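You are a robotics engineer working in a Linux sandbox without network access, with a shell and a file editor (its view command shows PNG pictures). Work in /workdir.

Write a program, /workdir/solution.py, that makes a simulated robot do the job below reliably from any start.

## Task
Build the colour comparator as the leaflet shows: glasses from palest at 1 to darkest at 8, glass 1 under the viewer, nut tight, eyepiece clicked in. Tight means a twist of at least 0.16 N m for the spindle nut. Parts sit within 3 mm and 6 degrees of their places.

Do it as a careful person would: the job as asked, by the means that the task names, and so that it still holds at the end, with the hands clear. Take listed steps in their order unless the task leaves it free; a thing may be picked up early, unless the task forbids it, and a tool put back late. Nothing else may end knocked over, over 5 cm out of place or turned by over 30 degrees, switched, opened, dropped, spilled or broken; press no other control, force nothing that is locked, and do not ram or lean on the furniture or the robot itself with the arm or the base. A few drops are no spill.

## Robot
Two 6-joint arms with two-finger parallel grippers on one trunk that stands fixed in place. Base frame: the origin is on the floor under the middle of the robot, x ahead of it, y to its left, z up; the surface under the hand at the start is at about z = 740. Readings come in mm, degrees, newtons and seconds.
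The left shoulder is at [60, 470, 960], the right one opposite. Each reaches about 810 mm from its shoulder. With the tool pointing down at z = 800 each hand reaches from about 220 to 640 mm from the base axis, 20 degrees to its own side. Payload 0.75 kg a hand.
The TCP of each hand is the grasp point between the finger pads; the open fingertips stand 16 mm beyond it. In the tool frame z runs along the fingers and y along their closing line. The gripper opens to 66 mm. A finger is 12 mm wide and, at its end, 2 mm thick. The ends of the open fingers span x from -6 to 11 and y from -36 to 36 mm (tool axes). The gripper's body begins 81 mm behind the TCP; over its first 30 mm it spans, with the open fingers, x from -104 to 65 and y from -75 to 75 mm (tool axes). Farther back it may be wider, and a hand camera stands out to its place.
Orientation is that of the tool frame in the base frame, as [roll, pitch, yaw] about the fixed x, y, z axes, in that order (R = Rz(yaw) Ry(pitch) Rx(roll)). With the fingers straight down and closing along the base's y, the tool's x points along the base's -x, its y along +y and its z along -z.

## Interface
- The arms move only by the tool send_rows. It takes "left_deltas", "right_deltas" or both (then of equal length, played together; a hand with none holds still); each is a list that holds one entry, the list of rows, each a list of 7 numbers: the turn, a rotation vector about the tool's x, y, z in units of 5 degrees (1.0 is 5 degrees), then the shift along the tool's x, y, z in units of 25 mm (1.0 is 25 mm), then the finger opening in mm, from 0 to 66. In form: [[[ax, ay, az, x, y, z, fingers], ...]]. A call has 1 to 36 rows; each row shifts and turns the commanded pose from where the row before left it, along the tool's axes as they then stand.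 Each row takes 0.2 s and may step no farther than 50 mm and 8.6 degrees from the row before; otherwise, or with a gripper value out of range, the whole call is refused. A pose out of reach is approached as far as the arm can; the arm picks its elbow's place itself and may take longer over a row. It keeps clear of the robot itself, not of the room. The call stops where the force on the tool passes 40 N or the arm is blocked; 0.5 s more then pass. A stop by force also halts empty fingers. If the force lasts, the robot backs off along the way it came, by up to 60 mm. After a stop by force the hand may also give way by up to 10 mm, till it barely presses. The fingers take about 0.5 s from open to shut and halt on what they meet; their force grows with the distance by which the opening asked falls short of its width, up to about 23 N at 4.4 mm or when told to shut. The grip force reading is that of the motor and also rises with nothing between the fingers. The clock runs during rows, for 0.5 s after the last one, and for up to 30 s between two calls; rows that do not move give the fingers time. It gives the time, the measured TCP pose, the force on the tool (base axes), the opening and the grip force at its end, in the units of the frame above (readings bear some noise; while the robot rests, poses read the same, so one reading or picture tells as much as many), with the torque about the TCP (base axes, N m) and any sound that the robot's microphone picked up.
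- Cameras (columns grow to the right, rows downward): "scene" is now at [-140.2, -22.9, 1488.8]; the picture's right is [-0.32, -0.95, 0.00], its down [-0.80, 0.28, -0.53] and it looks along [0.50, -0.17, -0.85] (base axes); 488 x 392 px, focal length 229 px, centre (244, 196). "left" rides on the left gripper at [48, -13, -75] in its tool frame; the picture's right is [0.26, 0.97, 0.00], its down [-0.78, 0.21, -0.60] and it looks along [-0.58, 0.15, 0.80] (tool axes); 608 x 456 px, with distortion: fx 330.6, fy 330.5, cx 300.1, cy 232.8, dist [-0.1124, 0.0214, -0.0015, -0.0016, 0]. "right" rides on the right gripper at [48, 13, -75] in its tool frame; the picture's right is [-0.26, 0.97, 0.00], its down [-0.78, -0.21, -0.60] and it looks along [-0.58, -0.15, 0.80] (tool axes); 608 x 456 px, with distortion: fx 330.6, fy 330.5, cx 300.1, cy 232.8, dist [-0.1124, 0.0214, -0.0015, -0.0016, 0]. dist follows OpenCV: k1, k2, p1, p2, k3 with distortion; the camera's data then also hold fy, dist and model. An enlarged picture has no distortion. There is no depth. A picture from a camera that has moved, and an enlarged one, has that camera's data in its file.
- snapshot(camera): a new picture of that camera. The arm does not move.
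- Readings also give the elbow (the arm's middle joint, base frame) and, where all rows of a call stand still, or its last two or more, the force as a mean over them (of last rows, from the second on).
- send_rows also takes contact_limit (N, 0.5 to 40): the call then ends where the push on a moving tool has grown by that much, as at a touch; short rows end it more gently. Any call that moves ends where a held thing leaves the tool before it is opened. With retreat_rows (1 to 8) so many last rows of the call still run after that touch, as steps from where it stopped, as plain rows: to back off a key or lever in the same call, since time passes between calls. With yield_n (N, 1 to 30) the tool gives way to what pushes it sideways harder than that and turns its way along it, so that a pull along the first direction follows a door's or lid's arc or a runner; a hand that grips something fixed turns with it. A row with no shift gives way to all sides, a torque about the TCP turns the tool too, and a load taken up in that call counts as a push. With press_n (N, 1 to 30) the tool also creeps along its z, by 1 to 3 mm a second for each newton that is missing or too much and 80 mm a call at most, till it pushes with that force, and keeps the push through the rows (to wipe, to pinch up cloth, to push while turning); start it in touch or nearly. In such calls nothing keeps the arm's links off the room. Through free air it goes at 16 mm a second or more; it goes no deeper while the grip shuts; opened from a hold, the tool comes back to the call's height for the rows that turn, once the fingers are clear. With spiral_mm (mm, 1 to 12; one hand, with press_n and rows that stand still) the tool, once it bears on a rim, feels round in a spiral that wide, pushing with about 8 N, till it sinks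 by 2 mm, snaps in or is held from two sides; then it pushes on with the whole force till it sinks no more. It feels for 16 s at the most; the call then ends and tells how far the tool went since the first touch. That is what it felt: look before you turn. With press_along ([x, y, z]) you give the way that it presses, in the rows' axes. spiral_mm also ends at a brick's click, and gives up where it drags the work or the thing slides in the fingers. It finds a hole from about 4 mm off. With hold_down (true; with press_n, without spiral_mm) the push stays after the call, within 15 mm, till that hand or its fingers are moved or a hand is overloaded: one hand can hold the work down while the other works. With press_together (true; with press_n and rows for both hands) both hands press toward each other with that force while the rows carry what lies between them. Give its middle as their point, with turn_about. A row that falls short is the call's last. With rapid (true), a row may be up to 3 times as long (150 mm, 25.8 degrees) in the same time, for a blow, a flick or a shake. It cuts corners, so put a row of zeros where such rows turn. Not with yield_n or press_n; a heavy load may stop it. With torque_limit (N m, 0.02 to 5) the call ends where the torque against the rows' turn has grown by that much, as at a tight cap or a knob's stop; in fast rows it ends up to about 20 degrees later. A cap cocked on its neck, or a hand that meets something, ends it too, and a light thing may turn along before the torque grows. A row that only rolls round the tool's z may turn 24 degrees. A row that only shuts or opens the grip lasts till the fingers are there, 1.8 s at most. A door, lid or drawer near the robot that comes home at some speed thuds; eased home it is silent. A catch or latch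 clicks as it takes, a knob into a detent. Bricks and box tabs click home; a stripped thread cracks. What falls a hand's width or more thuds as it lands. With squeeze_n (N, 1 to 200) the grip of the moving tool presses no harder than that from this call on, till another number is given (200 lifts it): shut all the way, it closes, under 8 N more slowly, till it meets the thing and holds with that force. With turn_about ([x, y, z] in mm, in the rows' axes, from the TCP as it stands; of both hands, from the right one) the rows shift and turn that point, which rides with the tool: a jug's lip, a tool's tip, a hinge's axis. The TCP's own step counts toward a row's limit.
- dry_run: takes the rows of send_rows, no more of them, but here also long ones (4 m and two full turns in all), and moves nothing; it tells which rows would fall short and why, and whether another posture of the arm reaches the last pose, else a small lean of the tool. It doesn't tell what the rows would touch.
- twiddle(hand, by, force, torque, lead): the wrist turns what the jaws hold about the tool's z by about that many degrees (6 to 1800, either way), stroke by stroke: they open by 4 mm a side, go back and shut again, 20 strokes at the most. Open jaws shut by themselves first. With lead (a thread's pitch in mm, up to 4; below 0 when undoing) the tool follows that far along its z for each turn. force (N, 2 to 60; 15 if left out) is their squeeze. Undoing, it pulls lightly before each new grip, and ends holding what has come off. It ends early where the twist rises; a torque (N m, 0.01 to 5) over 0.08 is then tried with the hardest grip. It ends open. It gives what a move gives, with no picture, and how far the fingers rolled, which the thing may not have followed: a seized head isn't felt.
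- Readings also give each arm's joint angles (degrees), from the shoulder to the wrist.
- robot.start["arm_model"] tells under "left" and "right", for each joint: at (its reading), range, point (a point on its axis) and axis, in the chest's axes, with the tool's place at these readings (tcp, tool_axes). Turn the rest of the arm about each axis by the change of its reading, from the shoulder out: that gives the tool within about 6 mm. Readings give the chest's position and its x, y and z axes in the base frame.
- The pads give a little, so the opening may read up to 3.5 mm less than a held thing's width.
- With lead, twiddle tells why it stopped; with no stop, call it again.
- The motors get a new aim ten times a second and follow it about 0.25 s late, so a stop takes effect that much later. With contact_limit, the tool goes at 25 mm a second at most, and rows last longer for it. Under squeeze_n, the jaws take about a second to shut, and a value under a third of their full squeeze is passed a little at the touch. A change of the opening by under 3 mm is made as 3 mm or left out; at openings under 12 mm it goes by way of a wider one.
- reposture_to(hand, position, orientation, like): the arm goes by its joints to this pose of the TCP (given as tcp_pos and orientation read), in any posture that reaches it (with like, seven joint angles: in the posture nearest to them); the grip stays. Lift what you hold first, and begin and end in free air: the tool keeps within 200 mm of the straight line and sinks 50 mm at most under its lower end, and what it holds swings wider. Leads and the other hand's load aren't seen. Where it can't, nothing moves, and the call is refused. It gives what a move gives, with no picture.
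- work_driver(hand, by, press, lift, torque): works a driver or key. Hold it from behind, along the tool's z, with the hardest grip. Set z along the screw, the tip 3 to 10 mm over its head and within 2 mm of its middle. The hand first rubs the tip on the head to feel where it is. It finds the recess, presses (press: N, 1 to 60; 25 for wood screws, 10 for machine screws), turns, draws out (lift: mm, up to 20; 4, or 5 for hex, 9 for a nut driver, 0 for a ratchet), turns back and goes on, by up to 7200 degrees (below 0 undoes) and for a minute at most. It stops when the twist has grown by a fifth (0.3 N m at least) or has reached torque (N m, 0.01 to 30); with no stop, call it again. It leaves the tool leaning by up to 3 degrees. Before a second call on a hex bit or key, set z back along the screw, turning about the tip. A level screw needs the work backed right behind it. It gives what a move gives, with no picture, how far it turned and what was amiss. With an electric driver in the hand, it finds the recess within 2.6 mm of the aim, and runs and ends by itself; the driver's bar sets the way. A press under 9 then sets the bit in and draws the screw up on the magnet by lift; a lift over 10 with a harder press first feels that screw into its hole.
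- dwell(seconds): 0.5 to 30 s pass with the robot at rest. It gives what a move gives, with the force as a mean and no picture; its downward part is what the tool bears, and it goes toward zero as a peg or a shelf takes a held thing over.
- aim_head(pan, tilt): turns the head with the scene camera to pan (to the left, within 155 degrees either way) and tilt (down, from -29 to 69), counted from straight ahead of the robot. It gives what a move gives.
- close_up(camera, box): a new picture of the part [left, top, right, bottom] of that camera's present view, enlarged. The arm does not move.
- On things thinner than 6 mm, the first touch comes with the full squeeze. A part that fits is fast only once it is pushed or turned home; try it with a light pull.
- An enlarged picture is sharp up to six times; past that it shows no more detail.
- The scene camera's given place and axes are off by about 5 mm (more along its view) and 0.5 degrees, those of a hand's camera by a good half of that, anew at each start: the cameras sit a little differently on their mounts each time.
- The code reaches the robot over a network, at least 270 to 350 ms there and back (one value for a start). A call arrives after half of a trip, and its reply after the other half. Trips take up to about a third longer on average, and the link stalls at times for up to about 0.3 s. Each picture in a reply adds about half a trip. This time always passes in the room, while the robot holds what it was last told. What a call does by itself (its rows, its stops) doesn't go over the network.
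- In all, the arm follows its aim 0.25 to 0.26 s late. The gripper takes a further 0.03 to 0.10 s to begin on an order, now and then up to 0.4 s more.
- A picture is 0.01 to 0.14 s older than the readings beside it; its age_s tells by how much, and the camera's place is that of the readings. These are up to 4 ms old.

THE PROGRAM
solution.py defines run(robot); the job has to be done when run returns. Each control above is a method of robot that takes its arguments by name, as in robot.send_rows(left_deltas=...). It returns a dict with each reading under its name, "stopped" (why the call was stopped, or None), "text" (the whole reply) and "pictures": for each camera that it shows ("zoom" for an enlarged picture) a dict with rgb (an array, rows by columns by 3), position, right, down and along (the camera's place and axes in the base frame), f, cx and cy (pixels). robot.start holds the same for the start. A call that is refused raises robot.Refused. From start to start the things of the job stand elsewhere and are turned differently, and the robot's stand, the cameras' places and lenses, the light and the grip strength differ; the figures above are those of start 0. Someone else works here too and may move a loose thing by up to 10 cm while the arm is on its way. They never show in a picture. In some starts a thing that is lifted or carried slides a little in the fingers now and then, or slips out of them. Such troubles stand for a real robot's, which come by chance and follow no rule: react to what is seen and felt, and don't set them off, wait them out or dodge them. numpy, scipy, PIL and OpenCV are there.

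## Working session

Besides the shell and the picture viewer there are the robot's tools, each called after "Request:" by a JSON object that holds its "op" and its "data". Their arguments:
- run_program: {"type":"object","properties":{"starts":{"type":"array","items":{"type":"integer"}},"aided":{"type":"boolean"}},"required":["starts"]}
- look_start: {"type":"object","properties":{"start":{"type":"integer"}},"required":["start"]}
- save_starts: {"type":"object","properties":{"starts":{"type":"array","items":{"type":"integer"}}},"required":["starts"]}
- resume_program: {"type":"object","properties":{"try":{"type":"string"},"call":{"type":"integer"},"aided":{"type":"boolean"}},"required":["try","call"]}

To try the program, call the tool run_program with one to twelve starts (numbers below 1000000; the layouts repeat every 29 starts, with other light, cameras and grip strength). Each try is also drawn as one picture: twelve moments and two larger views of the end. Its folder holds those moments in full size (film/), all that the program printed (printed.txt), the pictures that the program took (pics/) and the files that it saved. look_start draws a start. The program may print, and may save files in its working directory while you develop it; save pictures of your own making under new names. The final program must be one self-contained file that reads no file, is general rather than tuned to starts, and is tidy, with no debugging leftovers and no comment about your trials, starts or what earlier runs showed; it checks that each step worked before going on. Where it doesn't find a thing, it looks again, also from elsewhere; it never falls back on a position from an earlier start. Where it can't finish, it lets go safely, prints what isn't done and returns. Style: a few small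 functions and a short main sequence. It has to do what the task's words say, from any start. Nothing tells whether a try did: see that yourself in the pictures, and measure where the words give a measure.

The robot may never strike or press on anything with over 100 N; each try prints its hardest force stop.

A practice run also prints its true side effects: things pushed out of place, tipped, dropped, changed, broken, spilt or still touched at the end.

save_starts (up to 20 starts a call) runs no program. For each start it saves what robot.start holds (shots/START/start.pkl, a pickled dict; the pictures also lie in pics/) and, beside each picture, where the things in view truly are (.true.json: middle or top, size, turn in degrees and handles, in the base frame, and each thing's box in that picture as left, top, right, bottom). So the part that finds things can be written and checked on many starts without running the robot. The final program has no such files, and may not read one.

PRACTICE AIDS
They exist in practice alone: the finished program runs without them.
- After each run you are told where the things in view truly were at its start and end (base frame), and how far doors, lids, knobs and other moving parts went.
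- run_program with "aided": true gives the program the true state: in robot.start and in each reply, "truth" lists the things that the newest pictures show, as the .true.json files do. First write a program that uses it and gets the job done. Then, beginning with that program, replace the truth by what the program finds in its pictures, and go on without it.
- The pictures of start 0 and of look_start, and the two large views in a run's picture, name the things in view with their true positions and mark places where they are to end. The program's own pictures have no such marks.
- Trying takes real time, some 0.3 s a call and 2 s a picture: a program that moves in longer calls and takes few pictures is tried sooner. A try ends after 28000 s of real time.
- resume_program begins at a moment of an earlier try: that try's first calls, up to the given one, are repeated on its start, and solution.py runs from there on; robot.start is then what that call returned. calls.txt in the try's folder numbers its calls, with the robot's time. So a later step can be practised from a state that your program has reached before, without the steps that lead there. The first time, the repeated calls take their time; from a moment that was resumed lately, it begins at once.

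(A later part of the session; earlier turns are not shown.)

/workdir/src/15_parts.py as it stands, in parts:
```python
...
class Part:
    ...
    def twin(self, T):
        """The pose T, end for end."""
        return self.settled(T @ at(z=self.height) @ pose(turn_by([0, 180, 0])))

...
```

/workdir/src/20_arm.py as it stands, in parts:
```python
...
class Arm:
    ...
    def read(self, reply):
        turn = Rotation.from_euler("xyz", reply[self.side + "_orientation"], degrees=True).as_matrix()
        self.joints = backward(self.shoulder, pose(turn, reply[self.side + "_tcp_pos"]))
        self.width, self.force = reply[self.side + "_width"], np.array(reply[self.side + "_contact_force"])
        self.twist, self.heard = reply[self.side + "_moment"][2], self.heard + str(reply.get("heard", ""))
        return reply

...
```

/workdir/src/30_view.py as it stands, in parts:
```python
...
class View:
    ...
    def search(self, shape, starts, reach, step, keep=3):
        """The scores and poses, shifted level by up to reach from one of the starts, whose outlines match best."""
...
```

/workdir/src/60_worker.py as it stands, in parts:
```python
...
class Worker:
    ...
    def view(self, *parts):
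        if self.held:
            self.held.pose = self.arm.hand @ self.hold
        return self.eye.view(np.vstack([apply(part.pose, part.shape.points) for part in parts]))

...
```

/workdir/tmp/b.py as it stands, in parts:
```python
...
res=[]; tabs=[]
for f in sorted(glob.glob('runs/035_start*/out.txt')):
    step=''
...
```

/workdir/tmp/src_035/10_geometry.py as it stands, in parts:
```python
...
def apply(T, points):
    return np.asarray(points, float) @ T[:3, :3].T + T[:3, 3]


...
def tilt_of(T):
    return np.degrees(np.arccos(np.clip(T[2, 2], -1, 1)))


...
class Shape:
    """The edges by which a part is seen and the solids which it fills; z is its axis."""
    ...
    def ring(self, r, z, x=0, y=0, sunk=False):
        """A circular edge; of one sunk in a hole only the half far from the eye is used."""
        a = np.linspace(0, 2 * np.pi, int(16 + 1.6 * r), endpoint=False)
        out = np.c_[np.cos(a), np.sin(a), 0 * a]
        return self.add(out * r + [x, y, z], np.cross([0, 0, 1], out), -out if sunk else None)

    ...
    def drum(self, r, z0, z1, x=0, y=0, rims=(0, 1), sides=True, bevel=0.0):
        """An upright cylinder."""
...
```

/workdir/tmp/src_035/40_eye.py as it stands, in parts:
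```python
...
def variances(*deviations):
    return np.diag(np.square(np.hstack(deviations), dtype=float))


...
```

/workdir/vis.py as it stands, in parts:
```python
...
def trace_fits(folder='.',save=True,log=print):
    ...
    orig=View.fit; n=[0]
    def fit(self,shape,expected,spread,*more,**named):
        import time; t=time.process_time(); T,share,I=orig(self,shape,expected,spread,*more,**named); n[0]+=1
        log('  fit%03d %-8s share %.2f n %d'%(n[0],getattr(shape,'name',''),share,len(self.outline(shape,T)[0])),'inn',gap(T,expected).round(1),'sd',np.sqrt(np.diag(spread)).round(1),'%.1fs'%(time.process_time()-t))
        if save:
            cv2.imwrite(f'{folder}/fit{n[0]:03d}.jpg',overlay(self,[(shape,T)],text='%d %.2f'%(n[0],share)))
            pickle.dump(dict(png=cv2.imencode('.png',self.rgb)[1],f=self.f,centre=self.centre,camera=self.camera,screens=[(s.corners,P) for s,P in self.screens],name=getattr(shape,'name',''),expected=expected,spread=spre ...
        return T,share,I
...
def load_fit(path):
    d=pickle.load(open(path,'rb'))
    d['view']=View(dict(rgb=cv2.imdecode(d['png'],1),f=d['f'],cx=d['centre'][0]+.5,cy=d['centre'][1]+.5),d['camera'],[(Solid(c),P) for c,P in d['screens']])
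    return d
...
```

```bash
cd /workdir && sed -n 60,149p src/10_geometry.py; cat src/40_eye.py; cat src/50_plan.py
```

```text
class Solid:
    """A convex body, given by its corners."""

    def __init__(self, corners):
        self.corners = np.array(corners, float)
        self.faces = np.unique(ConvexHull(self.corners).equations.round(4), axis=0)
        self.middle = self.corners.mean(0)
        self.radius = norm(self.corners - self.middle, axis=1).max()

    def clearance(self, points):
        return (points @ self.faces[:, :3].T + self.faces[:, 3]).max(1)

    def hides(self, points, eye, margin):
        """Which of the points the body, grown by the margin, hides from the eye."""
        start = points @ self.faces[:, :3].T + self.faces[:, 3] - margin
        slope = (eye - points) @ self.faces[:, :3].T
        cut = -start / np.where(np.abs(slope) < 1e-9, 1e-9, slope)
        enter = np.where(slope < 0, cut, 0).max(1)
        leave = np.where(slope < 0, 1, cut).min(1)
        return np.maximum(enter, 0) < np.minimum(leave, 1)


class Shape:
    """The edges by which a part is seen and the solids which it fills; z is its axis."""

    def __init__(self):
        self.points, self.ways, self.inward = np.zeros((3, 0, 3))
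        self.rounds, self.solids = [], []

    def add(self, points, ways, inward=None):
        self.points = np.vstack([self.points, points])
        self.ways = np.vstack([self.ways, ways])
        self.inward = np.vstack([self.inward, 0 * points if inward is None else inward])
        return self

    def ring(self, r, z, x=0, y=0, sunk=False):
        """A circular edge; of one sunk in a hole only the half far from the eye is used."""
        a = np.linspace(0, 2 * np.pi, int(16 + 1.6 * r), endpoint=False)
        out = np.c_[np.cos(a), np.sin(a), 0 * a]
        return self.add(out * r + [x, y, z], np.cross([0, 0, 1], out), -out if sunk else None)

    def line(self, a, b):
        return self.add(*line_samples(np.array(a, float), np.array(b, float)))

    def drum(self, r, z0, z1, x=0, y=0, rims=(0, 1), sides=True, bevel=0.0):
        """An upright cylinder."""
        a = np.linspace(0, 2 * np.pi, 24, endpoint=False)
        self.solids.append(Solid([[x + r * np.cos(t), y + r * np.sin(t), z] for t in a for z in (z0 + bevel, z1 - bevel)]))
        for rim in rims:
            self.ring(r, (z0 + bevel, z1 - bevel)[rim], x, y)
            if bevel:
                self.ring(r - bevel, (z0, z1)[rim], x, y)
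        if sides:
            self.rounds.append((r, z0 + bevel, z1 - bevel, x, y))
        return self

    def block(self, x, y, z, edges=True):
        corners = np.array(list(itertools.product(x, y, z)), float)
        self.solids.append(Solid(corners))
        for a, b in itertools.combinations(corners, 2):
            if edges and np.count_nonzero(a - b) == 1:
                self.line(a, b)
        return self

    def outline(self, eye):
        """Points and directions of the edges that show to an eye, all in the part's frame."""
        points, ways = [self.points], [self.ways]
        for r, z0, z1, x, y in self.rounds:
            bearing = np.arctan2(eye[1] - y, eye[0] - x)
            spread = np.arccos(min(1, r / np.hypot(eye[0] - x, eye[1] - y)))
            for a in (bearing - spread, bearing + spread) if spread > 0.3 else ():
                foot = np.array([x + r * np.cos(a), y + r * np.sin(a), z0])
                more = line_samples(foot, foot + [0, 0, z1 - z0])
                points.append(more[0]), ways.append(more[1])
        points, ways = np.vstack(points), np.vstack(ways)
        hidden = np.zeros(len(points), bool)
        for solid in self.solids:
            hidden |= solid.hides(points, eye, -0.3)
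        sunk = np.flatnonzero(self.inward.any(1))
        hidden[sunk] = np.sum(self.inward[sunk] * (eye - points[sunk]), axis=1) < 0
        return points[~hidden], ways[~hidden]


def line_samples(a, b):
    count = int(5 + norm(b - a) / 4)
    share = (np.arange(count)[:, None] + 0.5) / count
    return a + share * (b - a), np.tile(unit(b - a), (count, 1))



# ---------------------------------------------------------------- the hands' cameras

def variances(*deviations):
    return np.diag(np.square(np.hstack(deviations), dtype=float))


class Eye:
    """A hand's camera, with a Kalman filter over the joints' errors, the camera's mount and the part last seen."""

    def __init__(self, robot, arm):
        self.robot, self.arm = robot, arm
        self.lens = robot.start["pictures"][arm.side]
        self.mount = self.given_mount = inverse(arm.hand) @ camera_pose(self.lens)
        self.restart()

    def restart(self):
        """Forgets all; of the joints' errors it is only known that they shift the fingertips little."""
        arm = self.arm
        arm.offsets, self.mount, self.target, self.joints = np.zeros(6), self.given_mount, None, arm.joints
        usual = backward(arm.shoulder, pose(DOWN, [400, 0.4 * arm.shoulder[1], 880]))
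        shift = slopes(lambda q: forward(arm.shoulder, q), usual)[:3] / 5
        self.spread = variances(np.ones(6), [3.5] * 3, [0.35] * 3, np.ones(6))
        self.spread[:6, :6] = np.linalg.inv(np.linalg.inv(variances(1.5, 1.5, 1.5, 3, 2, 3.5)) + shift.T @ shift)

    def box_round(self, points):
        """The part of the picture that holds these points."""
        local = apply(inverse(self.arm.hand @ self.mount), points)
        rays = np.clip(local[:, :2] / np.maximum(local[:, 2:], 10), -1.2, 1.2)
        rays *= 1 + self.lens["dist"][0] * np.sum(rays ** 2, axis=1, keepdims=True)
        size = np.array(self.lens["rgb"].shape[1::-1])
        pixels = np.clip(self.lens["f"] * rays + [self.lens["cx"], self.lens["cy"]], 0, size)
        half = size / 2 * np.clip(((np.ptp(pixels, axis=0) + 50) / size).max(), 0.2, 1)
        middle = np.clip((pixels.min(0) + pixels.max(0)) / 2, half, size - half)
        return np.r_[middle - half, middle + half].round().astype(int).tolist()

    def view(self, points):
        """A close-up of these points."""
        arm = self.arm
        picture = self.robot.close_up(camera=arm.side, box=self.box_round(points))["pictures"]["zoom"]
        arm.joints = backward(arm.shoulder, camera_pose(picture) @ inverse(self.given_mount))
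        return View(picture, arm.hand @ self.mount)

    def find_fingertips(self):
        """Learns from the open fingers how the camera sits on the hand."""
        shape = fingertip_shape(self.arm.width)
        view = self.view(apply(self.arm.hand, 1.4 * shape.points))
        view.camera = self.mount
        T, share, information = view.fit(shape, np.eye(4), self.spread[6:12, 6:12])
        if share > 0.75:
            self.mount = inverse(T) @ self.mount
            self.spread[6:12, 6:12] = np.linalg.inv(np.linalg.inv(self.spread[6:12, 6:12]) + information)
            self.spread[6:9, 6:9] += variances([0.3] * 3)
        return share > 0.75

    def attend(self, part, doubt):
        """Takes the part as the filter's target, whose pose is known with the covariance doubt."""
        self.target = part
        self.spread[12:], self.spread[:, 12:] = 0, 0
        self.spread[12:, 12:] = doubt

    def observe(self, view):
        """Fits the target in the view and, if enough of its outline is found, corrects the filter."""
        arm, part = self.arm, self.target
        self.spread[:6, :6] += variances(np.abs(arm.joints - self.joints) * [0.002, 0.005, 0.005, 0.003, 0.003, 0.001])
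        self.joints = arm.joints

        def seeming(change):
            camera = forward(arm.shoulder, arm.joints + arm.offsets + change[:6]) @ nudged(np.eye(4), change[6:12])
            return view.camera @ inverse(camera @ self.mount) @ nudged(part.pose, change[12:])

        H = slopes(seeming, np.zeros(18))
        ray = (part.pose - view.camera)[:3, 3] * (0.002 + 0.1 / part.span)
        spread = H @ self.spread @ H.T + variances([0.2] * 3, [0.1 + 10 / part.span] * 3)
        spread[:3, :3] += np.outer(ray, ray)
        T, share, information = view.fit(part.shape, part.pose, spread)
        if share < FOUND:
            return False
        gain = self.spread @ H.T @ np.linalg.inv(spread)
        change = gain @ gap(T, part.pose)
        self.spread -= gain @ (spread - np.linalg.inv(np.linalg.inv(spread) + information)) @ gain.T
        arm.offsets = arm.offsets + change[:6]
        self.mount = nudged(np.eye(4), change[6:12]) @ self.mount
        part.pose = nudged(part.pose, change[12:])
        view.camera = arm.hand @ self.mount
        return True


# ---------------------------------------------------------------- room to move

def surface(corners, spacing):
    """Points over the sides and ends of a body whose corners come in the order of itertools.product."""
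    box = np.array(corners, float).reshape(2, 2, 2, 3)
    counts = [2 + int(norm(np.diff(box, axis=axis), axis=-1).max() / spacing) for axis in range(3)]
    shares = np.array(list(itertools.product(*(np.linspace(0, 1, count) for count in counts))))
    shares = shares[np.any((shares == 0) | (shares == 1), axis=1)]
    u, v, w = (np.c_[1 - share, share] for share in shares.T)
    return np.einsum("ni,nj,nk,ijkc->nc", u, v, w, box)


@functools.cache
def hand_points(opening):
    """Points on the fingers, the gripper's body, its cameras and the wrist, in the tool frame."""
    fingers = [surface(solid.corners, 7) for solid in finger_solids(opening)]
    boxes = [((-25, 30), (-23 - opening / 2, 23 + opening / 2), (-81, -60)), ((-22, 22), (-75, 75), (-115, -81)),
             ((38, 65), (-25, 25), (-97, -72)), ((-104, -40), (-22, 22), (-150, -103)), ((-45, 45), (-45, 45), (-245, -115))]
    return np.vstack(fingers + [surface(list(itertools.product(*box)), 12) for box in boxes])


class Relief:
    """How high bodies stand over each spot of the table, when they are widened by a margin."""

    def __init__(self, bodies, margin, least=0):
        self.tops = np.full((700, 1400), TABLE, np.float32)
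        for corners in sorted((apply(T, solid.corners) for solid, T in bodies), key=lambda body: body[:, 2].max()):
            cv2.fillConvexPoly(self.tops, cv2.convexHull(np.stack(self.cells(corners)[::-1], 1)), corners[:, 2].max())
        self.tops = cv2.dilate(self.tops, cv2.getStructuringElement(cv2.MORPH_ELLIPSE, (2 * margin + 1,) * 2)).clip(TABLE + least)

    def cells(self, points):
        return tuple(np.clip(points[:, :2].round() + [-150, 700], 0, np.array(self.tops.shape) - 1).astype(np.int32).T)

    def clearance(self, points):
        return (points[:, 2] - self.tops[self.cells(points)]).min()


Grasp = collections.namedtuple("Grasp", "worker lean flip")
LEANS = (0, 12, -12, 24, -24, 36, -36, 48, -48, 60, -60, 90, -90, 138, -138)
SEATING_LEANS = {"nut": (0, 0), "cover": (-12, 24), "cell": (-24, 24), "shield": (-24, 24), "eyepiece": (-24, 24)}
RELAY = 4  # the cost of putting a part down on the way


def grasp_of(part, lean, flip=0):
    """The hand's pose in the part's frame, leaning about the fingers' closing line; what is turned is held on the wrist's axis."""
    rise = 3 * np.cos(np.radians(lean)) + 5 * abs(np.sin(np.radians(lean)))
    aside = 0 if part.name in ("wheel", "nut") else 2.8
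    return at(z=part.grip + rise, yaw=flip) @ pose(turn_by([0, -lean, 0]) @ DOWN) @ at(-aside, 0, -13)


def grasps_of(part, workers, seating=False):
    """The ways to hold the part, or only those in which it can be put on its seat."""
    low, high = SEATING_LEANS.get(part.name, (-48, 24)) if seating else (-180, 180)
    leans = [lean for lean in LEANS if low <= lean <= high]
    return [Grasp(*choice) for choice in itertools.product(workers, leans, (0, 180) if part.name == "viewer" else (0,))]


def headroom(part):
    """How far above its grasp the hand waits to look at the part."""
    return min(part.height - part.grip, 20) + 26


def opening_for(part):
    return min(66, round(2 * part.radius + 11))


def effort(arm, hands, rise):
    """The cost of hand poses that are reached from that far above."""
    return np.maximum(arm.strain(hands), arm.strain(at(z=rise) @ hands)) + 6 * (1 + hands[..., 2, 2])


class Room:
    """The table as the hand meets it while it deals with one part; the reserved bodies' places are to be left free."""

    def __init__(self, kit, part, bodies=None, reserved=()):
        bodies = kit.bodies(part) if bodies is None else bodies
        self.kit, self.part, self.points, self.taken = kit, part, hand_points(opening_for(part)), [*bodies, *reserved]
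        self.tight, self.roomy = Relief(bodies, 3), Relief(bodies, 10)

    def best_hand(self, arm, place, grasp, slack=0):
        """The cost and the pose of the handiest of the grasps, turned about its axis, of the part at this place."""
        hands = place @ self.part.spins @ grasp
        hands = hands[(np.abs(hands[:, 2, 1]) < 0.25) & (hands[:, 2, 2] < -0.4)]
        costs, best = effort(arm, hands, headroom(self.part)) if len(hands) else [], (np.inf, None)
        for k in np.argsort(costs):
            if costs[k] >= best[0]:
                break
            points = apply(hands[k], self.points) + [0, 0, slack]
            if arm.off_body(points) and self.tight.clearance(points) > 1:
                cost = costs[k] + 2 * (self.roomy.clearance(points) < 1) + max(0, points[:, 0].max() - 640) / 8
                best = min(best, (cost, hands[k]), key=lambda option: option[0])
        return best

    def options(self, place, grasps, slack=0):
        """The cost and the hand's pose for each of the grasps that will do at this place."""
        found = {grasp: self.best_hand(grasp.worker.arm, place, grasp_of(self.part, *grasp[1:]), slack) for grasp in grasps}
        return {grasp: (cost + 1.5 * self.part.tries[grasp], hand) for grasp, (cost, hand) in found.items() if cost < np.inf}

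    def picks(self, workers):
        return self.options(self.part.pose, grasps_of(self.part, workers), 5 * self.part.mounted)

    def free_places(self):
        """Poses in which the part can rest on the table clear of all else, the nearest first."""
        part, relief = self.part, Relief(self.taken, 10)
        reach = max(part.span, part.height / 2)
        disc = np.array([[r * np.cos(a), r * np.sin(a), TABLE] for r in np.linspace(0, reach + 14, 8) for a in np.arange(0, 6.3, 0.15)])
        spots = [at(x, y) for x in np.arange(275 + reach, 610 - reach, 35) for y in range(-525, 526, 35)]
        spots = [spot for spot in spots if self.kit.margin([spot[:, 3]]) > reach + 30 and relief.clearance(apply(spot, disc)) > -1]
        spots.sort(key=lambda spot: norm((spot - part.pose)[:2, 3]))
        if part.name == "viewer":
            return [spot @ part.resting(yaw) for spot in spots for yaw in range(0, 360, 60)]
        lying = [spot @ part.resting(yaw, 88) for spot in spots[:10] for yaw in range(0, 360, 45)] if tilt_of(part.pose) > 45 else []
        return [spot @ part.resting() for spot in spots] + lying


def route(room, workers, ends):
    """The first leg of the cheapest way to where ends are the costs of putting the part; with no ends, to any free place.

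    Gives the grasp, the hand's pose for the pick and, unless that is the last leg, the pose in which to leave the part."""
    part, grasps = room.part, grasps_of(room.part, workers)
    picks, onward = room.picks(workers), {grasp: (cost, None) for grasp, (cost, _) in ends.items()}
    if min((picks[grasp][0] + onward[grasp][0] for grasp in picks.keys() & onward.keys()), default=np.inf) > RELAY + 1:
        stops = [(place, room.options(place, grasps)) for place in room.free_places()]
        for place, stop in stops * 2:
            rest = min((cost + onward[grasp][0] for grasp, (cost, _) in stop.items() if grasp in onward), default=np.inf) if ends else 0
            for grasp, (cost, _) in stop.items():
                total = RELAY + norm((place - part.pose)[:2, 3]) / 200 + cost + rest
                if total < onward.get(grasp, [np.inf])[0]:
                    onward[grasp] = total, place
    grasp = min((grasp for grasp in picks if grasp in onward), key=lambda grasp: picks[grasp][0] + onward[grasp][0], default=None)
    if grasp is None:
        raise Trouble(f"neither hand can bring the {part.name}")
    log("  route", part.name, grasp.worker.arm.side, grasp[1:], "cost %.1f + %.1f" % (picks[grasp][0], onward[grasp][0]), None if onward[grasp][1] is None else (onward[grasp][1][:3, 3].round(), round(tilt_of(onward[grasp][1]))))
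    return grasp, picks[grasp][1], onward[grasp][1]


def towed(base, shift):
    """The poses through which the base goes when it is pulled by its spindle; its far end trails."""
    way, step = [base.pose], np.r_[shift, 0] / 5
    for _ in range(5):
        turn = np.degrees(np.cross(-40 * way[-1][:3, 0], step)[2] / (85 ** 2 + 40 ** 2))
        way.append(at(*step) @ way[-1] @ at(-40, yaw=turn) @ at(40))
    return np.array(way)


def in_the_way(parts, way):
    """The loose parts to which the base would come too near on this way."""
    margins = np.linspace(8, 18 + 0.1 * norm((way[-1] - way[0])[:2, 3]), len(way))

    def distances(part):
        rim = apply(part.pose, part.corners) if part.name != "viewer" else apply(part.pose, part.shape.points)
        return np.array([norm(np.maximum(np.abs(apply(inverse(T), rim)[:, :2]) - [105, 66], 0), axis=1).min() for T in way])

    near = {part: distances(part) for part in parts.values() if part.anchor and norm((part.pose - way[-1])[:2, 3]) < 330}
    return [part for part, distance in near.items() if np.any(distance < np.minimum(margins, distance[0] - 3))]


def on_base(part):
    return on_base(part.anchor) @ part.seat if part.anchor else np.eye(4)


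def shut_in(parts, workers, place):
    """The loose parts near the base at which no hand will safely get when their turn comes, with the base at that place."""
    order, found = list(parts.values()), []
    for k, part in enumerate(order):
        if part.anchor and norm((part.pose - place)[:2, 3]) < 300:
            built = [body for other in order[:k] for x in (0, 8) for body in other.bodies(at(x) @ place @ on_base(other))]
            room = Room(parts, part, built + [body for other in order[k + 1:] for body in other.bodies()])
            if not room.options(at(4) @ part.pose, grasps_of(part, workers)):
                found.append(part)
    return found


def seating_costs(parts, workers, places):
    """How hard it is for the arms to get at the seats, for each of these places of the base."""
    costs = 0
    for part in [part for part in parts.values() if part.anchor]:
        options = []
        for worker, lean, flip in grasps_of(part, workers, seating=True):
            if lean in (0, -24, -48, 24 * (part.name == "viewer")):
                hands = places[:, None] @ on_base(part) @ part.spins[::3] @ grasp_of(part, lean, flip)
                far = norm((part.pose[:3, 3] - worker.arm.shoulder)[:2]) > 720
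                options.append(effort(worker.arm, hands, part.depth + 30).min(1) + RELAY * far)
        costs += np.min(options, axis=0) * (1 if part.name in ("nut", "viewer", "eyepiece") else 0.4)
    return costs


def best_tow(parts, workers, toll):
    """The shift of the base that makes the job easiest, if that is worth the toll, and the parts that have to make way for it."""
    shifts = np.array(list(itertools.product(range(0, -181, -20), range(-160, 161, 20))))
    ways, moved = np.array([towed(parts["base"], shift) for shift in shifts]), shifts.any(1)
    costs = seating_costs(parts, workers, np.array([at(12 * far) @ way[-1] for way, far in zip(ways, moved)]))
    costs += toll * moved + norm(shifts, axis=1) / 50 + [3 * len(in_the_way(parts, way)) for way in ways]
    feet = [apply(way[-1], parts["base"].shape.solids[0].corners) for way in ways]
    costs[[far and (foot[:, 0].min() < 265 or parts.margin(foot) < 5) for foot, far in zip(feet, moved)]] = np.inf
    stuck = functools.cache(lambda part: part.tries["aside"] > 1 or not Room(parts, part).picks(workers))
    best = np.inf, None, None
    for k in np.argsort(costs):
        if costs[k] < best[0]:
            near = in_the_way(parts, ways[k])
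            shut = [part for part in shut_in(parts, workers, ways[k, -1]) if part not in near]
            cost = costs[k] + 3 * len(shut) + 50 * sum(map(stuck, near + shut))
            best = min(best, (cost, shifts[k], [part for part in near + shut if not stuck(part)]), key=lambda plan: plan[0])
    if best[1] is None:
        raise Trouble("the base cannot be brought within reach")
    log("  tow", best[1], "cost %.1f, staying %.1f" % (best[0], costs[~moved][0]), [part.name for part in best[2]])
    return best[1:]
```

```bash
cd /workdir && cat > tmp/a.py <<'EOF'
from vis import *
import glob
K=Kit()
BOSS=Shape().drum(13.8,3.7,15,rims=[],sides=False).ring(8.6,0)
def measures(view,part,T):
    F,share,_=view.fit(part.shape,T,variances(5,5,1.5,1,1,3))
    return [sum(s for s,_ in view.search(BOSS,[F],r,st,1)) for r,st in ((0,0.25),(0,0.4),(1,0.25),(1.2,0.4))]
items=[]
for n,ok in [(2,False),(4,True),(8,True),(11,False),(67,False),(69,True),(73,True),(76,True)]:
    items.append(('runs/037_start14/fit%03d.pkl'%n,ok))
for run in sorted(glob.glob('runs/03[0-5]_start*')):
    try: txt=open(run+'/out.txt').read().splitlines()
    except: continue
    for name in ('nut',):
        got=[l for l in txt if l.startswith('  fit') and l.split()[1]==name and ('sd [4' in l.replace('[ ','[') or 'sd [5' in l.replace('[ ','['))]
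        for l in got[:2]: items.append((run+'/'+l.split()[0]+'.pkl',True))
for path,ok in items:
    try: d=load_fit(path)
    except Exception as e: continue
    part=K[d['name']]; T=d['expected']; part.floor=min(apply(T,part.corners)[:,2])
    if part.floor>815: continue
    if not ok: T=part.twin(T)
    a=np.array(measures(d['view'],part,T)); b=np.array(measures(d['view'],part,part.twin(T)))
    print(path[5:],d['name'],round(tilt_of(T)),a,b)
EOF
python - < tmp/a.py
```

```text
037_start14/fit002.pkl nut 180 [0.77 0.77 0.78 0.77] [0 0 0 0]
037_start14/fit004.pkl nut 180 [0.7  0.7  0.71 0.7 ] [0 0 0 0]
037_start14/fit008.pkl nut 88 [0 0 0 0] [0.1  0.13 0.25 0.33]
037_start14/fit011.pkl nut 180 [0.65 0.73 0.65 0.73] [0 0 0 0]
037_start14/fit067.pkl nut 180 [0.8  0.84 0.8  0.84] [0 0 0 0]
037_start14/fit069.pkl nut 180 [0.79 0.85 0.84 0.86] [0 0 0 0]
037_start14/fit073.pkl nut 88 [0.78 0.77 0.89 0.88] [0.13 0.17 0.14 0.17]
037_start14/fit076.pkl nut 88 [0.8  0.8  0.86 0.86] [0.09 0.15 0.14 0.18]
034_start1/fit086.pkl nut 0 [0 0 0 0] [-0.   -0.    0.01  0.01]
034_start2/fit090.pkl nut 0 [0 0 0 0] [-0. -0.  0.  0.]
035_start11/fit086.pkl nut 0 [0 0 0 0] [-0.01 -0.01 -0.   -0.  ]
035_start11/fit088.pkl nut 0 [0 0 0 0] [0.   0.   0.01 0.01]
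035_start12/fit080.pkl nut 0 [0 0 0 0] [-0.01 -0.01  0.01  0.01]
035_start13/fit017.pkl nut 0 [0 0 0 0] [0. 0. 0. 0.]
035_start13/fit098.pkl nut 0 [0 0 0 0] [0.   0.01 0.01 0.02]
035_start14/fit096.pkl nut 0 [0 0 0 0] [-0.01 -0.01  0.02  0.02]
035_start14/fit097.pkl nut 0 [0 0 0 0] [0.66 0.66 0.66 0.66]
035_start15/fit116.pkl nut 0 [0 0 0 0] [-0. -0.  0.  0.]
035_start15/fit118.pkl nut 0 [0 0 0 0] [0.01 0.01 0.02 0.02]
035_start4/fit091.pkl nut 0 [0 0 0 0] [0.   0.   0.01 0.01]
035_start6/fit016.pkl nut 0 [0 0 0 0] [-0.01 -0.01 -0.   -0.  ]
035_start6/fit084.pkl nut 0 [0 0 0 0] [-0.01 -0.01  0.    0.  ]
035_start7/fit088.pkl nut 0 [0 0 0 0] [-0. -0.  0.  0.]
035_start9/fit016.pkl nut 0 [0 0 0 0] [-0. -0.  0.  0.]
035_start9/fit100.pkl nut 0 [0 0 0 0] [-0. -0.  0.  0.]
```

```bash
cd /workdir && for s in 12 11 13; do echo == $s; awk '/STEP mount_nut/{p=1} /STEP mount_cell/{p=0} p' runs/035_start$s/out.txt | grep -v '^       [a-z]' | grep -v 'find ' | cut -c1-150 | head -48; done; diff <(sed -n '/def insert/,/def check_seat/p' tmp/src_035/60_worker.py) <(sed -n '/def insert/,/def check_seat/p' src/60_worker.py)
```

```text
== 12
STEP mount_nut clock 723.9 call 409 real 1210 cpu 57
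  glance [('shield', 0.03)]
  route nut right (0, 0) cost 0.0 + 1.9 None
  fit080 nut      share 0.86 n 93 inn [ 0.5 -0.9 -1.6 -0.2  0.2  0. ] sd [4.2 4.2 1.6 0.9 0.9 3.1] 0.1s
     lower 27.5 [-0.52  1.06  1.71  0.13 -0.26  0.1 ] [2.2 5.2 4.6]
     lower 17.5 [-1.11  0.14 -0.67  0.22 -0.3  -0.01] [2.  5.4 3.4]
     lower 8 [-1.8  -1.67 -2.34 -0.64 -0.02 -0.  ] [ -9.1 -16.8   3.7]
     lower 3 [-0.01 -1.65 -1.73 -0.62 -0.46  0.01] [ -4.9 -10.3   4.2]
     lower 0.3 [ 0.48 -0.55 -0.79 -0.26 -0.62 -0.2 ] [ -5.  -12.2   3.1]
  fit081 nut      share 0.90 n 82 inn [ 0.2 -0.4 -0.2  0.  -0.2  0. ] sd [0.7 1.1 1.  1.4 0.9 1.5] 0.1s
  fit082 base     share 0.87 n 161 inn [-0.3 -2.   0.7  0.  -0.  -0. ] sd [4.3 4.2 1.3 0.4 0.4 3. ] 0.3s
     lower 12 [-1.06  1.16  1.99  0.22 -0.33  0.56] [22.1 21.  -0.3]
     lower 8 [ 0.74  0.67  2.71  0.22 -0.86  0.26] [4.4 5.3 4.4]
     lower 5 [ 0.94  0.57  2.8   0.09 -0.81  0.26] [4.8 3.5 3.6]
     lower 2.5 [-0.36 -0.55 -1.96 -0.44 -0.26 -0.15] [-13.1 -12.    0. ]
     lower 0.5 [ 0.14 -0.15 -1.96 -0.35 -0.22 -0.16] [-0.1  0.   2.1]
  fit083 base     share 1.00 n 39 inn [ 0.6  2.3  0.5  0.1 -0.  -0. ] sd [4.2 4.2 1.2 0.4 0.4 3. ] 0.3s
  fit084 nut      share 0.51 n 92 inn [ 0.3  4.  -5.2 -1.9  0.4 -0. ] sd [1.5 1.5 3.  2.5 2.5 3. ] 0.5s
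  fit085 base     share 0.77 n 296 inn [-1.3  0.2 -0.6  0.1 -0.   0.1] sd [5.3 5.2 5.3 0.6 0.6 3. ] 0.7s
  fit086 nut      share 0.44 n 101 inn [-1.3  0.1 -7.9 -0.5  0.1 -0. ] sd [1.5 1.5 3.  2.5 2.5 3. ] 0.4s
  fit087 base     share 0.81 n 390 inn [ 0.9  0.  -1.   0.2 -0.3 -0. ] sd [4.5 4.3 1.9 0.4 0.4 3. ] 0.5s
  fit088 nut      share 0.51 n 96 inn [ 1.3  0.3  3.5 -1.6 -0.  -0. ] sd [1.5 1.5 3.  2.5 2.5 3. ] 0.5s
  fit089 base     share 0.73 n 313 inn [ 0.8 -0.1 -0.   0.1 -0.3 -0. ] sd [4.4 4.4 1.6 0.4 0.4 3. ] 0.5s
  fit090 nut      share 0.48 n 96 inn [-0.7  0.8 -1.8 -0.3 -0.2 -0. ] sd [1.5 1.5 3.  2.5 2.5 3. ] 0.5s
TROUBLE the nut does not sit right
  route shield right (0, 0) cost 0.0 + 5.4 (array([ 310., -420.,  740.]), 0)
  fit091 shield   share 0.72 n 156 inn [ 0.6 -1.1 -0.8  0.  -0.  -0. ] sd [4.2 4.2 1.7 0.7 0.7 3.1] 0.1s
     lower 36.0 [ 0.22  0.18  1.05  1.03 -0.76  0.12] [ 8.8 11.7 -3. ]
     lower 26.0 [-0.16  0.86  2.65  1.09 -0.56  0.01] [3.3 2.3 4.7]
     lower 8 [-0.04 -0.13  1.38  0.16 -0.07  0.  ] [-0.2 -1.2  4.7]
     lower 3 [-0.23  0.36 -0.53  0.02  0.07 -0.1 ] [-4.3 -4.4  2.4]
     lower 0.3 [-0.62  0.46 -0.04 -0.06  0.27 -0.01] [-3.2 -1.3  4. ]
  fit092 shield   share 0.73 n 147 inn [ 1.3 -0.4 -0.9  0.   0.   0. ] sd [1.8 0.8 1.  0.6 1.5 1.5] 0.2s
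  fit093 shield   share 0.74 n 147 inn [ 1.3 -0.4 -0.9  0.   0.1  0. ] sd [8.4 1.8 4.  1.7 7.9 3. ] 0.4s
     lower 12 [ 0.24 -0.79  0.25 -0.01 -0.69 -0.15] [ 2.8 -0.5  5. ]
     lower 5 [ 0.15  0.45 -0.25  0.25 -0.47  0.34] [-1.7  0.3  5.2]
     lower 1.5 [-0.83 -0.09 -0.29  0.28  0.13 -0.07] [-2.5  0.7  4.5]
     lower 0 [-0.63 -0.3  -0.09  0.28  0.13 -0.07] [-2.  -0.5  4.8]
TROUBLE neither hand can get at the nut
  fit094          share 0.94 n 66 inn [ 0.9 -1.8 -0.3  0.1  0.2 -0.1] sd [3.5 3.5 3.5 0.4 0.4 0.4] 0.0s
  fit095 base     share 0.73 n 299 inn [ -5.1 -12.5  -0.2  -0.4   1.4  -5.1] sd [13.5 12.6  7.7  2.   2.2  4. ] 1.3s
  fit096 base     share 0.68 n 270 inn [-1.1  1.1 -1.3  0.3  0.5  0.4] sd [3.6 3.6 4.1 0.7 0.7 0.6] 0.6s
  fit097 base     share 0.72 n 376 inn [ 0.2  0.2 -0.3  0.  -0.2  0.1] sd [0.7 0.7 0.8 0.3 0.3 0.3] 0.4s
  fit098 base     share 0.80 n 327 inn [ 0.6  0.7 -0.2  0.1 -0.3  0.1] sd [1.2 1.6 1.6 0.4 0.3 0.3] 0.5s
  fit099 base     share 0.70 n 313 inn [ 0.6  0.4 -0.4  0.2 -0.2  0.1] sd [1.4 1.  1.3 0.3 0.3 0.3] 0.4s
  fit100          share 1.00 n 66 inn [-1.4  0.2 -0.4 -0.1  0.2  0.1] sd [3.5 3.5 3.5 0.4 0.4 0.4] 0.0s
  fit101 base     share 0.80 n 265 inn [ -8.6 -11.3   7.5  -3.3   1.5   1. ] sd [ 9.3 10.1  8.2  2.2  2.3  3.4] 1.0s
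  fit102 base     share 0.81 n 328 inn [ 0.6 -6.1  2.8 -0.6 -0.4 -0.4] sd [2.6 2.9 3.2 0.5 0.5 0.4] 0.4s
== 11
STEP mount_nut clock 722.4 call 432 real 1155 cpu 60
  glance []
  route nut right (0, 0) cost 0.0 + 5.5 (array([289., -35., 740.]), 0)
  fit086 nut      share 0.86 n 94 inn [ 0.7  0.4 -1.9 -0.3  0.2 -0. ] sd [4.3 4.4 1.9 0.9 0.9 3.1] 0.0s
     lower 27.5 [-1.04  1.54  0.93  0.19 -0.19 -0.13] [1.8 3.4 4.9]
     lower 17.5 [-1.31 -0.58 -0.75 -0.48 -0.06 -0.06] [-4.8 -5.1  4.2]
     lower 8 [ 0.56 -0.96 -0.71 -0.59 -0.51  0.01] [-4.1 -4.7  4.6]
     lower 3 [ 1.02  1.01  1.06 -0.15 -0.76 -0.11] [-0.9 -0.5  4.1]
     lower 0.3 [ 1.34  1.11  0.75 -0.01 -0.74 -0.12] [1.2 1.5 5.1]
  fit087 nut      share 0.91 n 74 inn [ 0.4 -0.3 -1.8 -0.5 -0.  -0.1] sd [0.7 1.1 1.  1.3 0.9 1.5] 0.1s
     lower 12 [-0.86  0.64  0.89  0.09  0.1  -0.02] [0.7 4.1 3.6]
     lower 5 [-0.43 -0.27  0.48 -0.05  0.05  0.06] [-1.7 -1.3  4.1]
     lower 1.5 [-0.71 -0.96 -0.81 -0.23  0.14  0.06] [-3.5 -6.4  4. ]
  route nut left (0, 0) cost 0.0 + 0.9 None
  fit088 nut      share 0.89 n 93 inn [-0.4 -1.5 -1.4 -0.   0.1 -0. ] sd [4.2 4.2 2.2 0.9 0.9 3.1] 0.1s
     lower 27.5 [-0.62  1.91 -2.93  0.03  0.62 -0.1 ] [-7.9 15.5  2.4]
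     lower 17.5 [ 1.01 -1.81  1.97 -1.07  0.12 -0.03] [ 2.4 -5.   4.4]
     lower 8 [-0.37  0.3   0.25 -0.35  0.49 -0.03] [-5.4  9.9  3.4]
     lower 3 [-0.08 -0.41  0.68 -0.54  0.43 -0.03] [-2.   4.2  3.9]
     lower 0.3 [-0.07  0.89 -0.52 -0.13  0.47 -0.04] [-1.3  4.4  4.1]
  fit089 nut      share 0.92 n 78 inn [ 0.6 -0.1  0.3  0.   0.  -0. ] sd [1.2 0.4 1.  0.6 1.5 1.5] 0.2s
  fit090 base     share 1.00 n 28 inn [ 0.1 -0.3  1.1 -0.  -0.  -0.2] sd [4.2 4.2 1.5 0.4 0.4 3. ] 0.2s
     lower 12 [-0.33  0.47  2.2  -0.61 -0.39  0.24] [ 20.  -19.1  -0.8]
     lower 8 [ 0.06 -0.84  0.49 -0.69 -0.08  0.24] [-15.4  13.9  -1.4]
     lower 5 [-0.04 -0.34 -1.21 -0.37  0.1  -0.17] [-12.3  11.2  -1.1]
     lower 2.5 [ 0.37  0.35  0.79 -0.09 -0.01  0.12] [-8.3  7.7  1. ]
     lower 0.5 [-0.04 -0.23  1.19 -0.28  0.1   0.22] [-2.4  2.8  1.4]
     lower 0.5 [ 0.07  0.36 -1.82  0.04  0.38 -0.18] [-11.4  10.4  -1.2]
  fit091 base     share 0.89 n 187 inn [ 0.4  0.7  0.4 -0.  -0.1  0. ] sd [4.2 4.2 1.3 0.4 0.4 3. ] 0.5s
  fit092 nut      share 0.77 n 93 inn [-0.2 -0.2 -2.2 -0.7 -0.7 -0. ] sd [1.5 1.5 3.  2.5 2.5 3. ] 0.6s
  seat nut [ 0.18  0.22 -2.22] tilt 1.0 yaw -100.0
   truth nut [479.0, 78.0, 835.0] yaw -68.0 tilt 0 [827.0, 842.0]
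CHECKPOINT mount_nut call 481
STEP tighten clock 812.5 call 481 real 1281 cpu 66
  glance []
  fit093 base     share 0.84 n 166 inn [ 0.6 -0.1  0.   0.   0.1  0. ] sd [4.2 4.2 1.2 0.4 0.4 3. ] 0.3s
  fit094 base     share 0.82 n 185 inn [ 0.1 -0.1  0.3  0.   0.2  0. ] sd [4.2 4.1 1.2 0.4 0.4 3. ] 0.3s
     lower 27.5 [-0.64 -0.33  3.91 -1.08 -1.14 -0.32] [ 20.9 -20.5   0.8]
     lower 17.5 [ 0.03 -0.23  1.21 -0.59 -0.93  0.06] [-3.6  2.3  3.3]
     lower 8 [-0.39  0.2  -2.31 -0.11 -0.41 -0.06] [-17.9  17.   -1.3]
     lower 3 [ 0.39 -0.31 -0.59 -0.2  -0.52 -0.16] [ 2.8 -3.4  3.1]
     lower 0.3 [ 0.29 -0.2   1.71 -0.2  -0.52 -0.17] [-0.4  0.6  2.9]
  stroke [ 1.62 -1.14  6.02] [-5.1  4.2 -0.1]
     lower 7 [ 0.14 -0.95  3.39 -0.11 -0.41  0.1 ] [ 5.  -4.6  4.9]
     lower 3 [ 0.03 -0.03  1.79  0.18 -0.3   0.09] [0.6 0.1 3.1]
     lower 0.5 [ 0.72 -0.64  1.41  0.19 -0.4   0.08] [ 2.3 -1.8  4.4]
  stroke [-0.35  0.36  3.12] [ 7.8 -6.9  2.8]
     lower 7 [ 0.91 -0.    0.99 -0.61 -0.33  0.09] [ 21.2 -18.7  -0.7]
== 13
STEP mount_nut clock 1141.0 call 670 real 1697 cpu 145
  glance []
  route nut left (-12, 0) cost 0.1 + 4.8 (array([289.,  35., 740.]), 0)
  fit098 nut      share 0.88 n 92 inn [ 0.6 -0.8 -1.8  0.2  0.2  0. ] sd [4.3 4.3 2.1 0.9 0.9 3.1] 0.1s
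     lower 27.5 [-0.02 -0.7   0.59 -0.25  0.25  0.02] [-0.2  0.6  4.9]
     lower 17.5 [ 1.03 -0.41  1.43 -0.04 -0.01  0.12] [ 1.3 -1.7  3.5]
     lower 8 [-0.19  0.72 -0.47  0.17  0.22  0.2 ] [ 3.  -2.8  4.3]
     lower 3 [-2.08  1.87 -1.66  0.54  0.72  0.16] [-5.8  5.5  4. ]
     lower 0.3 [-0.82  1.15 -1.08  0.21  0.32 -0.03] [-6.   7.9  5.1]
  fit099 nut      share 0.93 n 74 inn [ 1.  -0.5 -0.6  0.4  0.   0.4] sd [0.7 1.1 1.  1.3 0.9 1.5] 0.1s
     lower 12 [ 0.36 -0.6   0.84 -0.11 -0.16  0.15] [ 2.8 -5.4  3.6]
     lower 5 [-0.64  2.28 -1.39  0.44  0.09  0.09] [-5.8  8.9  3.3]
     lower 1.5 [ 0.56  0.   -0.36 -0.14 -0.11  0.15] [-3.3  5.4  4. ]
     lower 0 [ 0.57  0.1  -0.46 -0.14 -0.12  0.16] [-3.4  8.2  4.7]
  route nut right (0, 0) cost 0.0 + 0.0 None
  fit100 nut      share 0.82 n 93 inn [ 0.2  0.  -2.7 -0.5 -0.1  0. ] sd [4.2 4.1 1.6 0.9 0.9 3.1] 0.1s
     lower 27.5 [ 0.12  0.37  0.41  0.31 -0.44 -0.06] [2.5 5.7 3.8]
     lower 17.5 [-0.   -1.11 -1.37 -0.01 -0.43  0.06] [-2.2 -7.4  4. ]
     lower 8 [-0.52  0.08 -0.67 -0.2  -0.05  0.06] [ -8.5 -18.8   2.5]
     lower 3 [-0.32  0.99  0.72 -0.04 -0.2   0.07] [-0.1 -0.2  4.1]
     lower 0.3 [-0.22 -0.81 -0.85 -0.45 -0.17  0.17] [ -5.6 -11.5   3.5]
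  fit101 nut      share 0.93 n 80 inn [ 0.9  0.6 -0.5 -0.4 -0.  -0.3] sd [0.8 1.  1.  1.2 1.  1.5] 0.2s
  fit102 base     share 0.73 n 173 inn [ 0.   0.1  0.4 -0.1 -0.2 -0. ] sd [4.2 4.2 1.2 0.4 0.4 3. ] 0.4s
     lower 12 [ 1.    0.27  1.69  0.28 -0.28  0.06] [16.2 18.4 -1.5]
     lower 8 [-0.12 -0.12 -1.52  0.4  -0.11 -0.01] [-6.3 -7.7  0.4]
     lower 5 [-1.02 -0.32 -0.41  0.21  0.14 -0.11] [-4.8 -7.   1.1]
     lower 2.5 [-0.62 -0.22 -0.3   0.15  0.07  0.19] [ -8.2 -10.    0.5]
     lower 0.5 [ 0.78  0.49  0.59  0.28 -0.28 -0.  ] [-5.8 -7.7  1.2]
     lower 0.5 [ 0.48  0.09 -0.2   0.12 -0.17 -0.2 ] [ -7.7 -11.3  -0.3]
     lower -1.5 [ 0.88 -0.51  0.92 -0.1  -0.13 -0.11] [ -9.1 -10.5   0.4]
  fit103 base     share 1.00 n 74 inn [ 0.3 -1.8  0.6  0.1  0.1  0.1] sd [4.2 4.2 1.2 0.4 0.4 3. ] 0.4s
  fit104 nut      share 0.73 n 93 inn [-0.1 -0.4 -2.  -0.1  0.1  0. ] sd [1.5 1.5 3.  2.5 2.5 3. ] 0.4s
  seat nut [ 0.22 -0.38 -2.02] tilt 0.2 yaw 10.0
   truth nut [409.0, -41.0, 835.0] yaw -163.0 tilt 0 [827.0, 842.0]
CHECKPOINT mount_nut call 719
STEP tighten clock 1226.7 call 719 real 1808 cpu 151
  glance []
  fit105 base     share 0.98 n 64 inn [-1.   0.4  0.6  0.  -0.   0. ] sd [4.2 4.2 1.1 0.4 0.4 3. ] 0.3s
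  fit106 base     share 1.00 n 67 inn [ 0.2 -0.1  0.5 -0.  -0.   0. ] sd [4.1 4.1 1.1 0.4 0.4 3. ] 0.3s
     lower 27.5 [-0.17  1.33  2.65  1.45 -0.88 -0.11] [14.8 18.4 -0.9]
     lower 17.5 [ 0.51  0.54  0.58  1.06 -0.93 -0.09] [-3.  -4.4  2.5]
     lower 8 [-0.99 -1.37 -0.05  0.03 -0.05  0.2 ] [-12.7 -15.4   0. ]
     lower 3 [-1.09 -1.08 -2.23 -0.3   0.21  0.  ] [-12.4 -14.7   0. ]
  stroke [-0.28 -0.93 -0.53] [-3.6 -3.6  1.7]
  stroke [ 0.51 -0.73  0.46] [ -9.3 -10.7  -1.4]
  stroke [ 1.21 -0.42  1.54] [-3.7 -3.3 -0.9]
  stroke [0.91 0.08 1.34] [6.5 8.1 1.1]
  stroke [0.91 0.58 1.02] [-3.1 -3.3 -1.2]
17c17,18
<         if part.depth > 12:
---
>         if part.depth > 20:
>             self.sink(above(part.depth - 11))
19c20,23
<         self.sink(above(0), min(0.4 * part.depth, 3.5))
---
>         if part.name == "nut":
>             self.start_thread()
>         else:
>             self.sink(above(0), min(0.4 * part.depth, 3.5))
20a25,39
> 
>     def start_thread(self):
>         """Presses the nut on the spindle, gives it a first turn and tries by a light pull whether it is fast."""
>         arm = self.arm
>         arm.bear(7)
>         log("  pressed", arm.hand[:3, 3], arm.force)
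>         arm.wiggle(1.2)
>         arm.roll_to(STROKE, torque_limit=0.2)
>         log("  rolled", arm.hand[:3, 3], arm.force, arm.twist)
>         arm.bear(0)
>         low = arm.hand
>         arm.move(at(z=10) @ low, stride=5, gain=0)
>         log("  pulled", gap(arm.hand, low), arm.force)
>         if gap(arm.hand, low)[2] > 4:
>             raise Trouble("the nut has not taken the thread")
```

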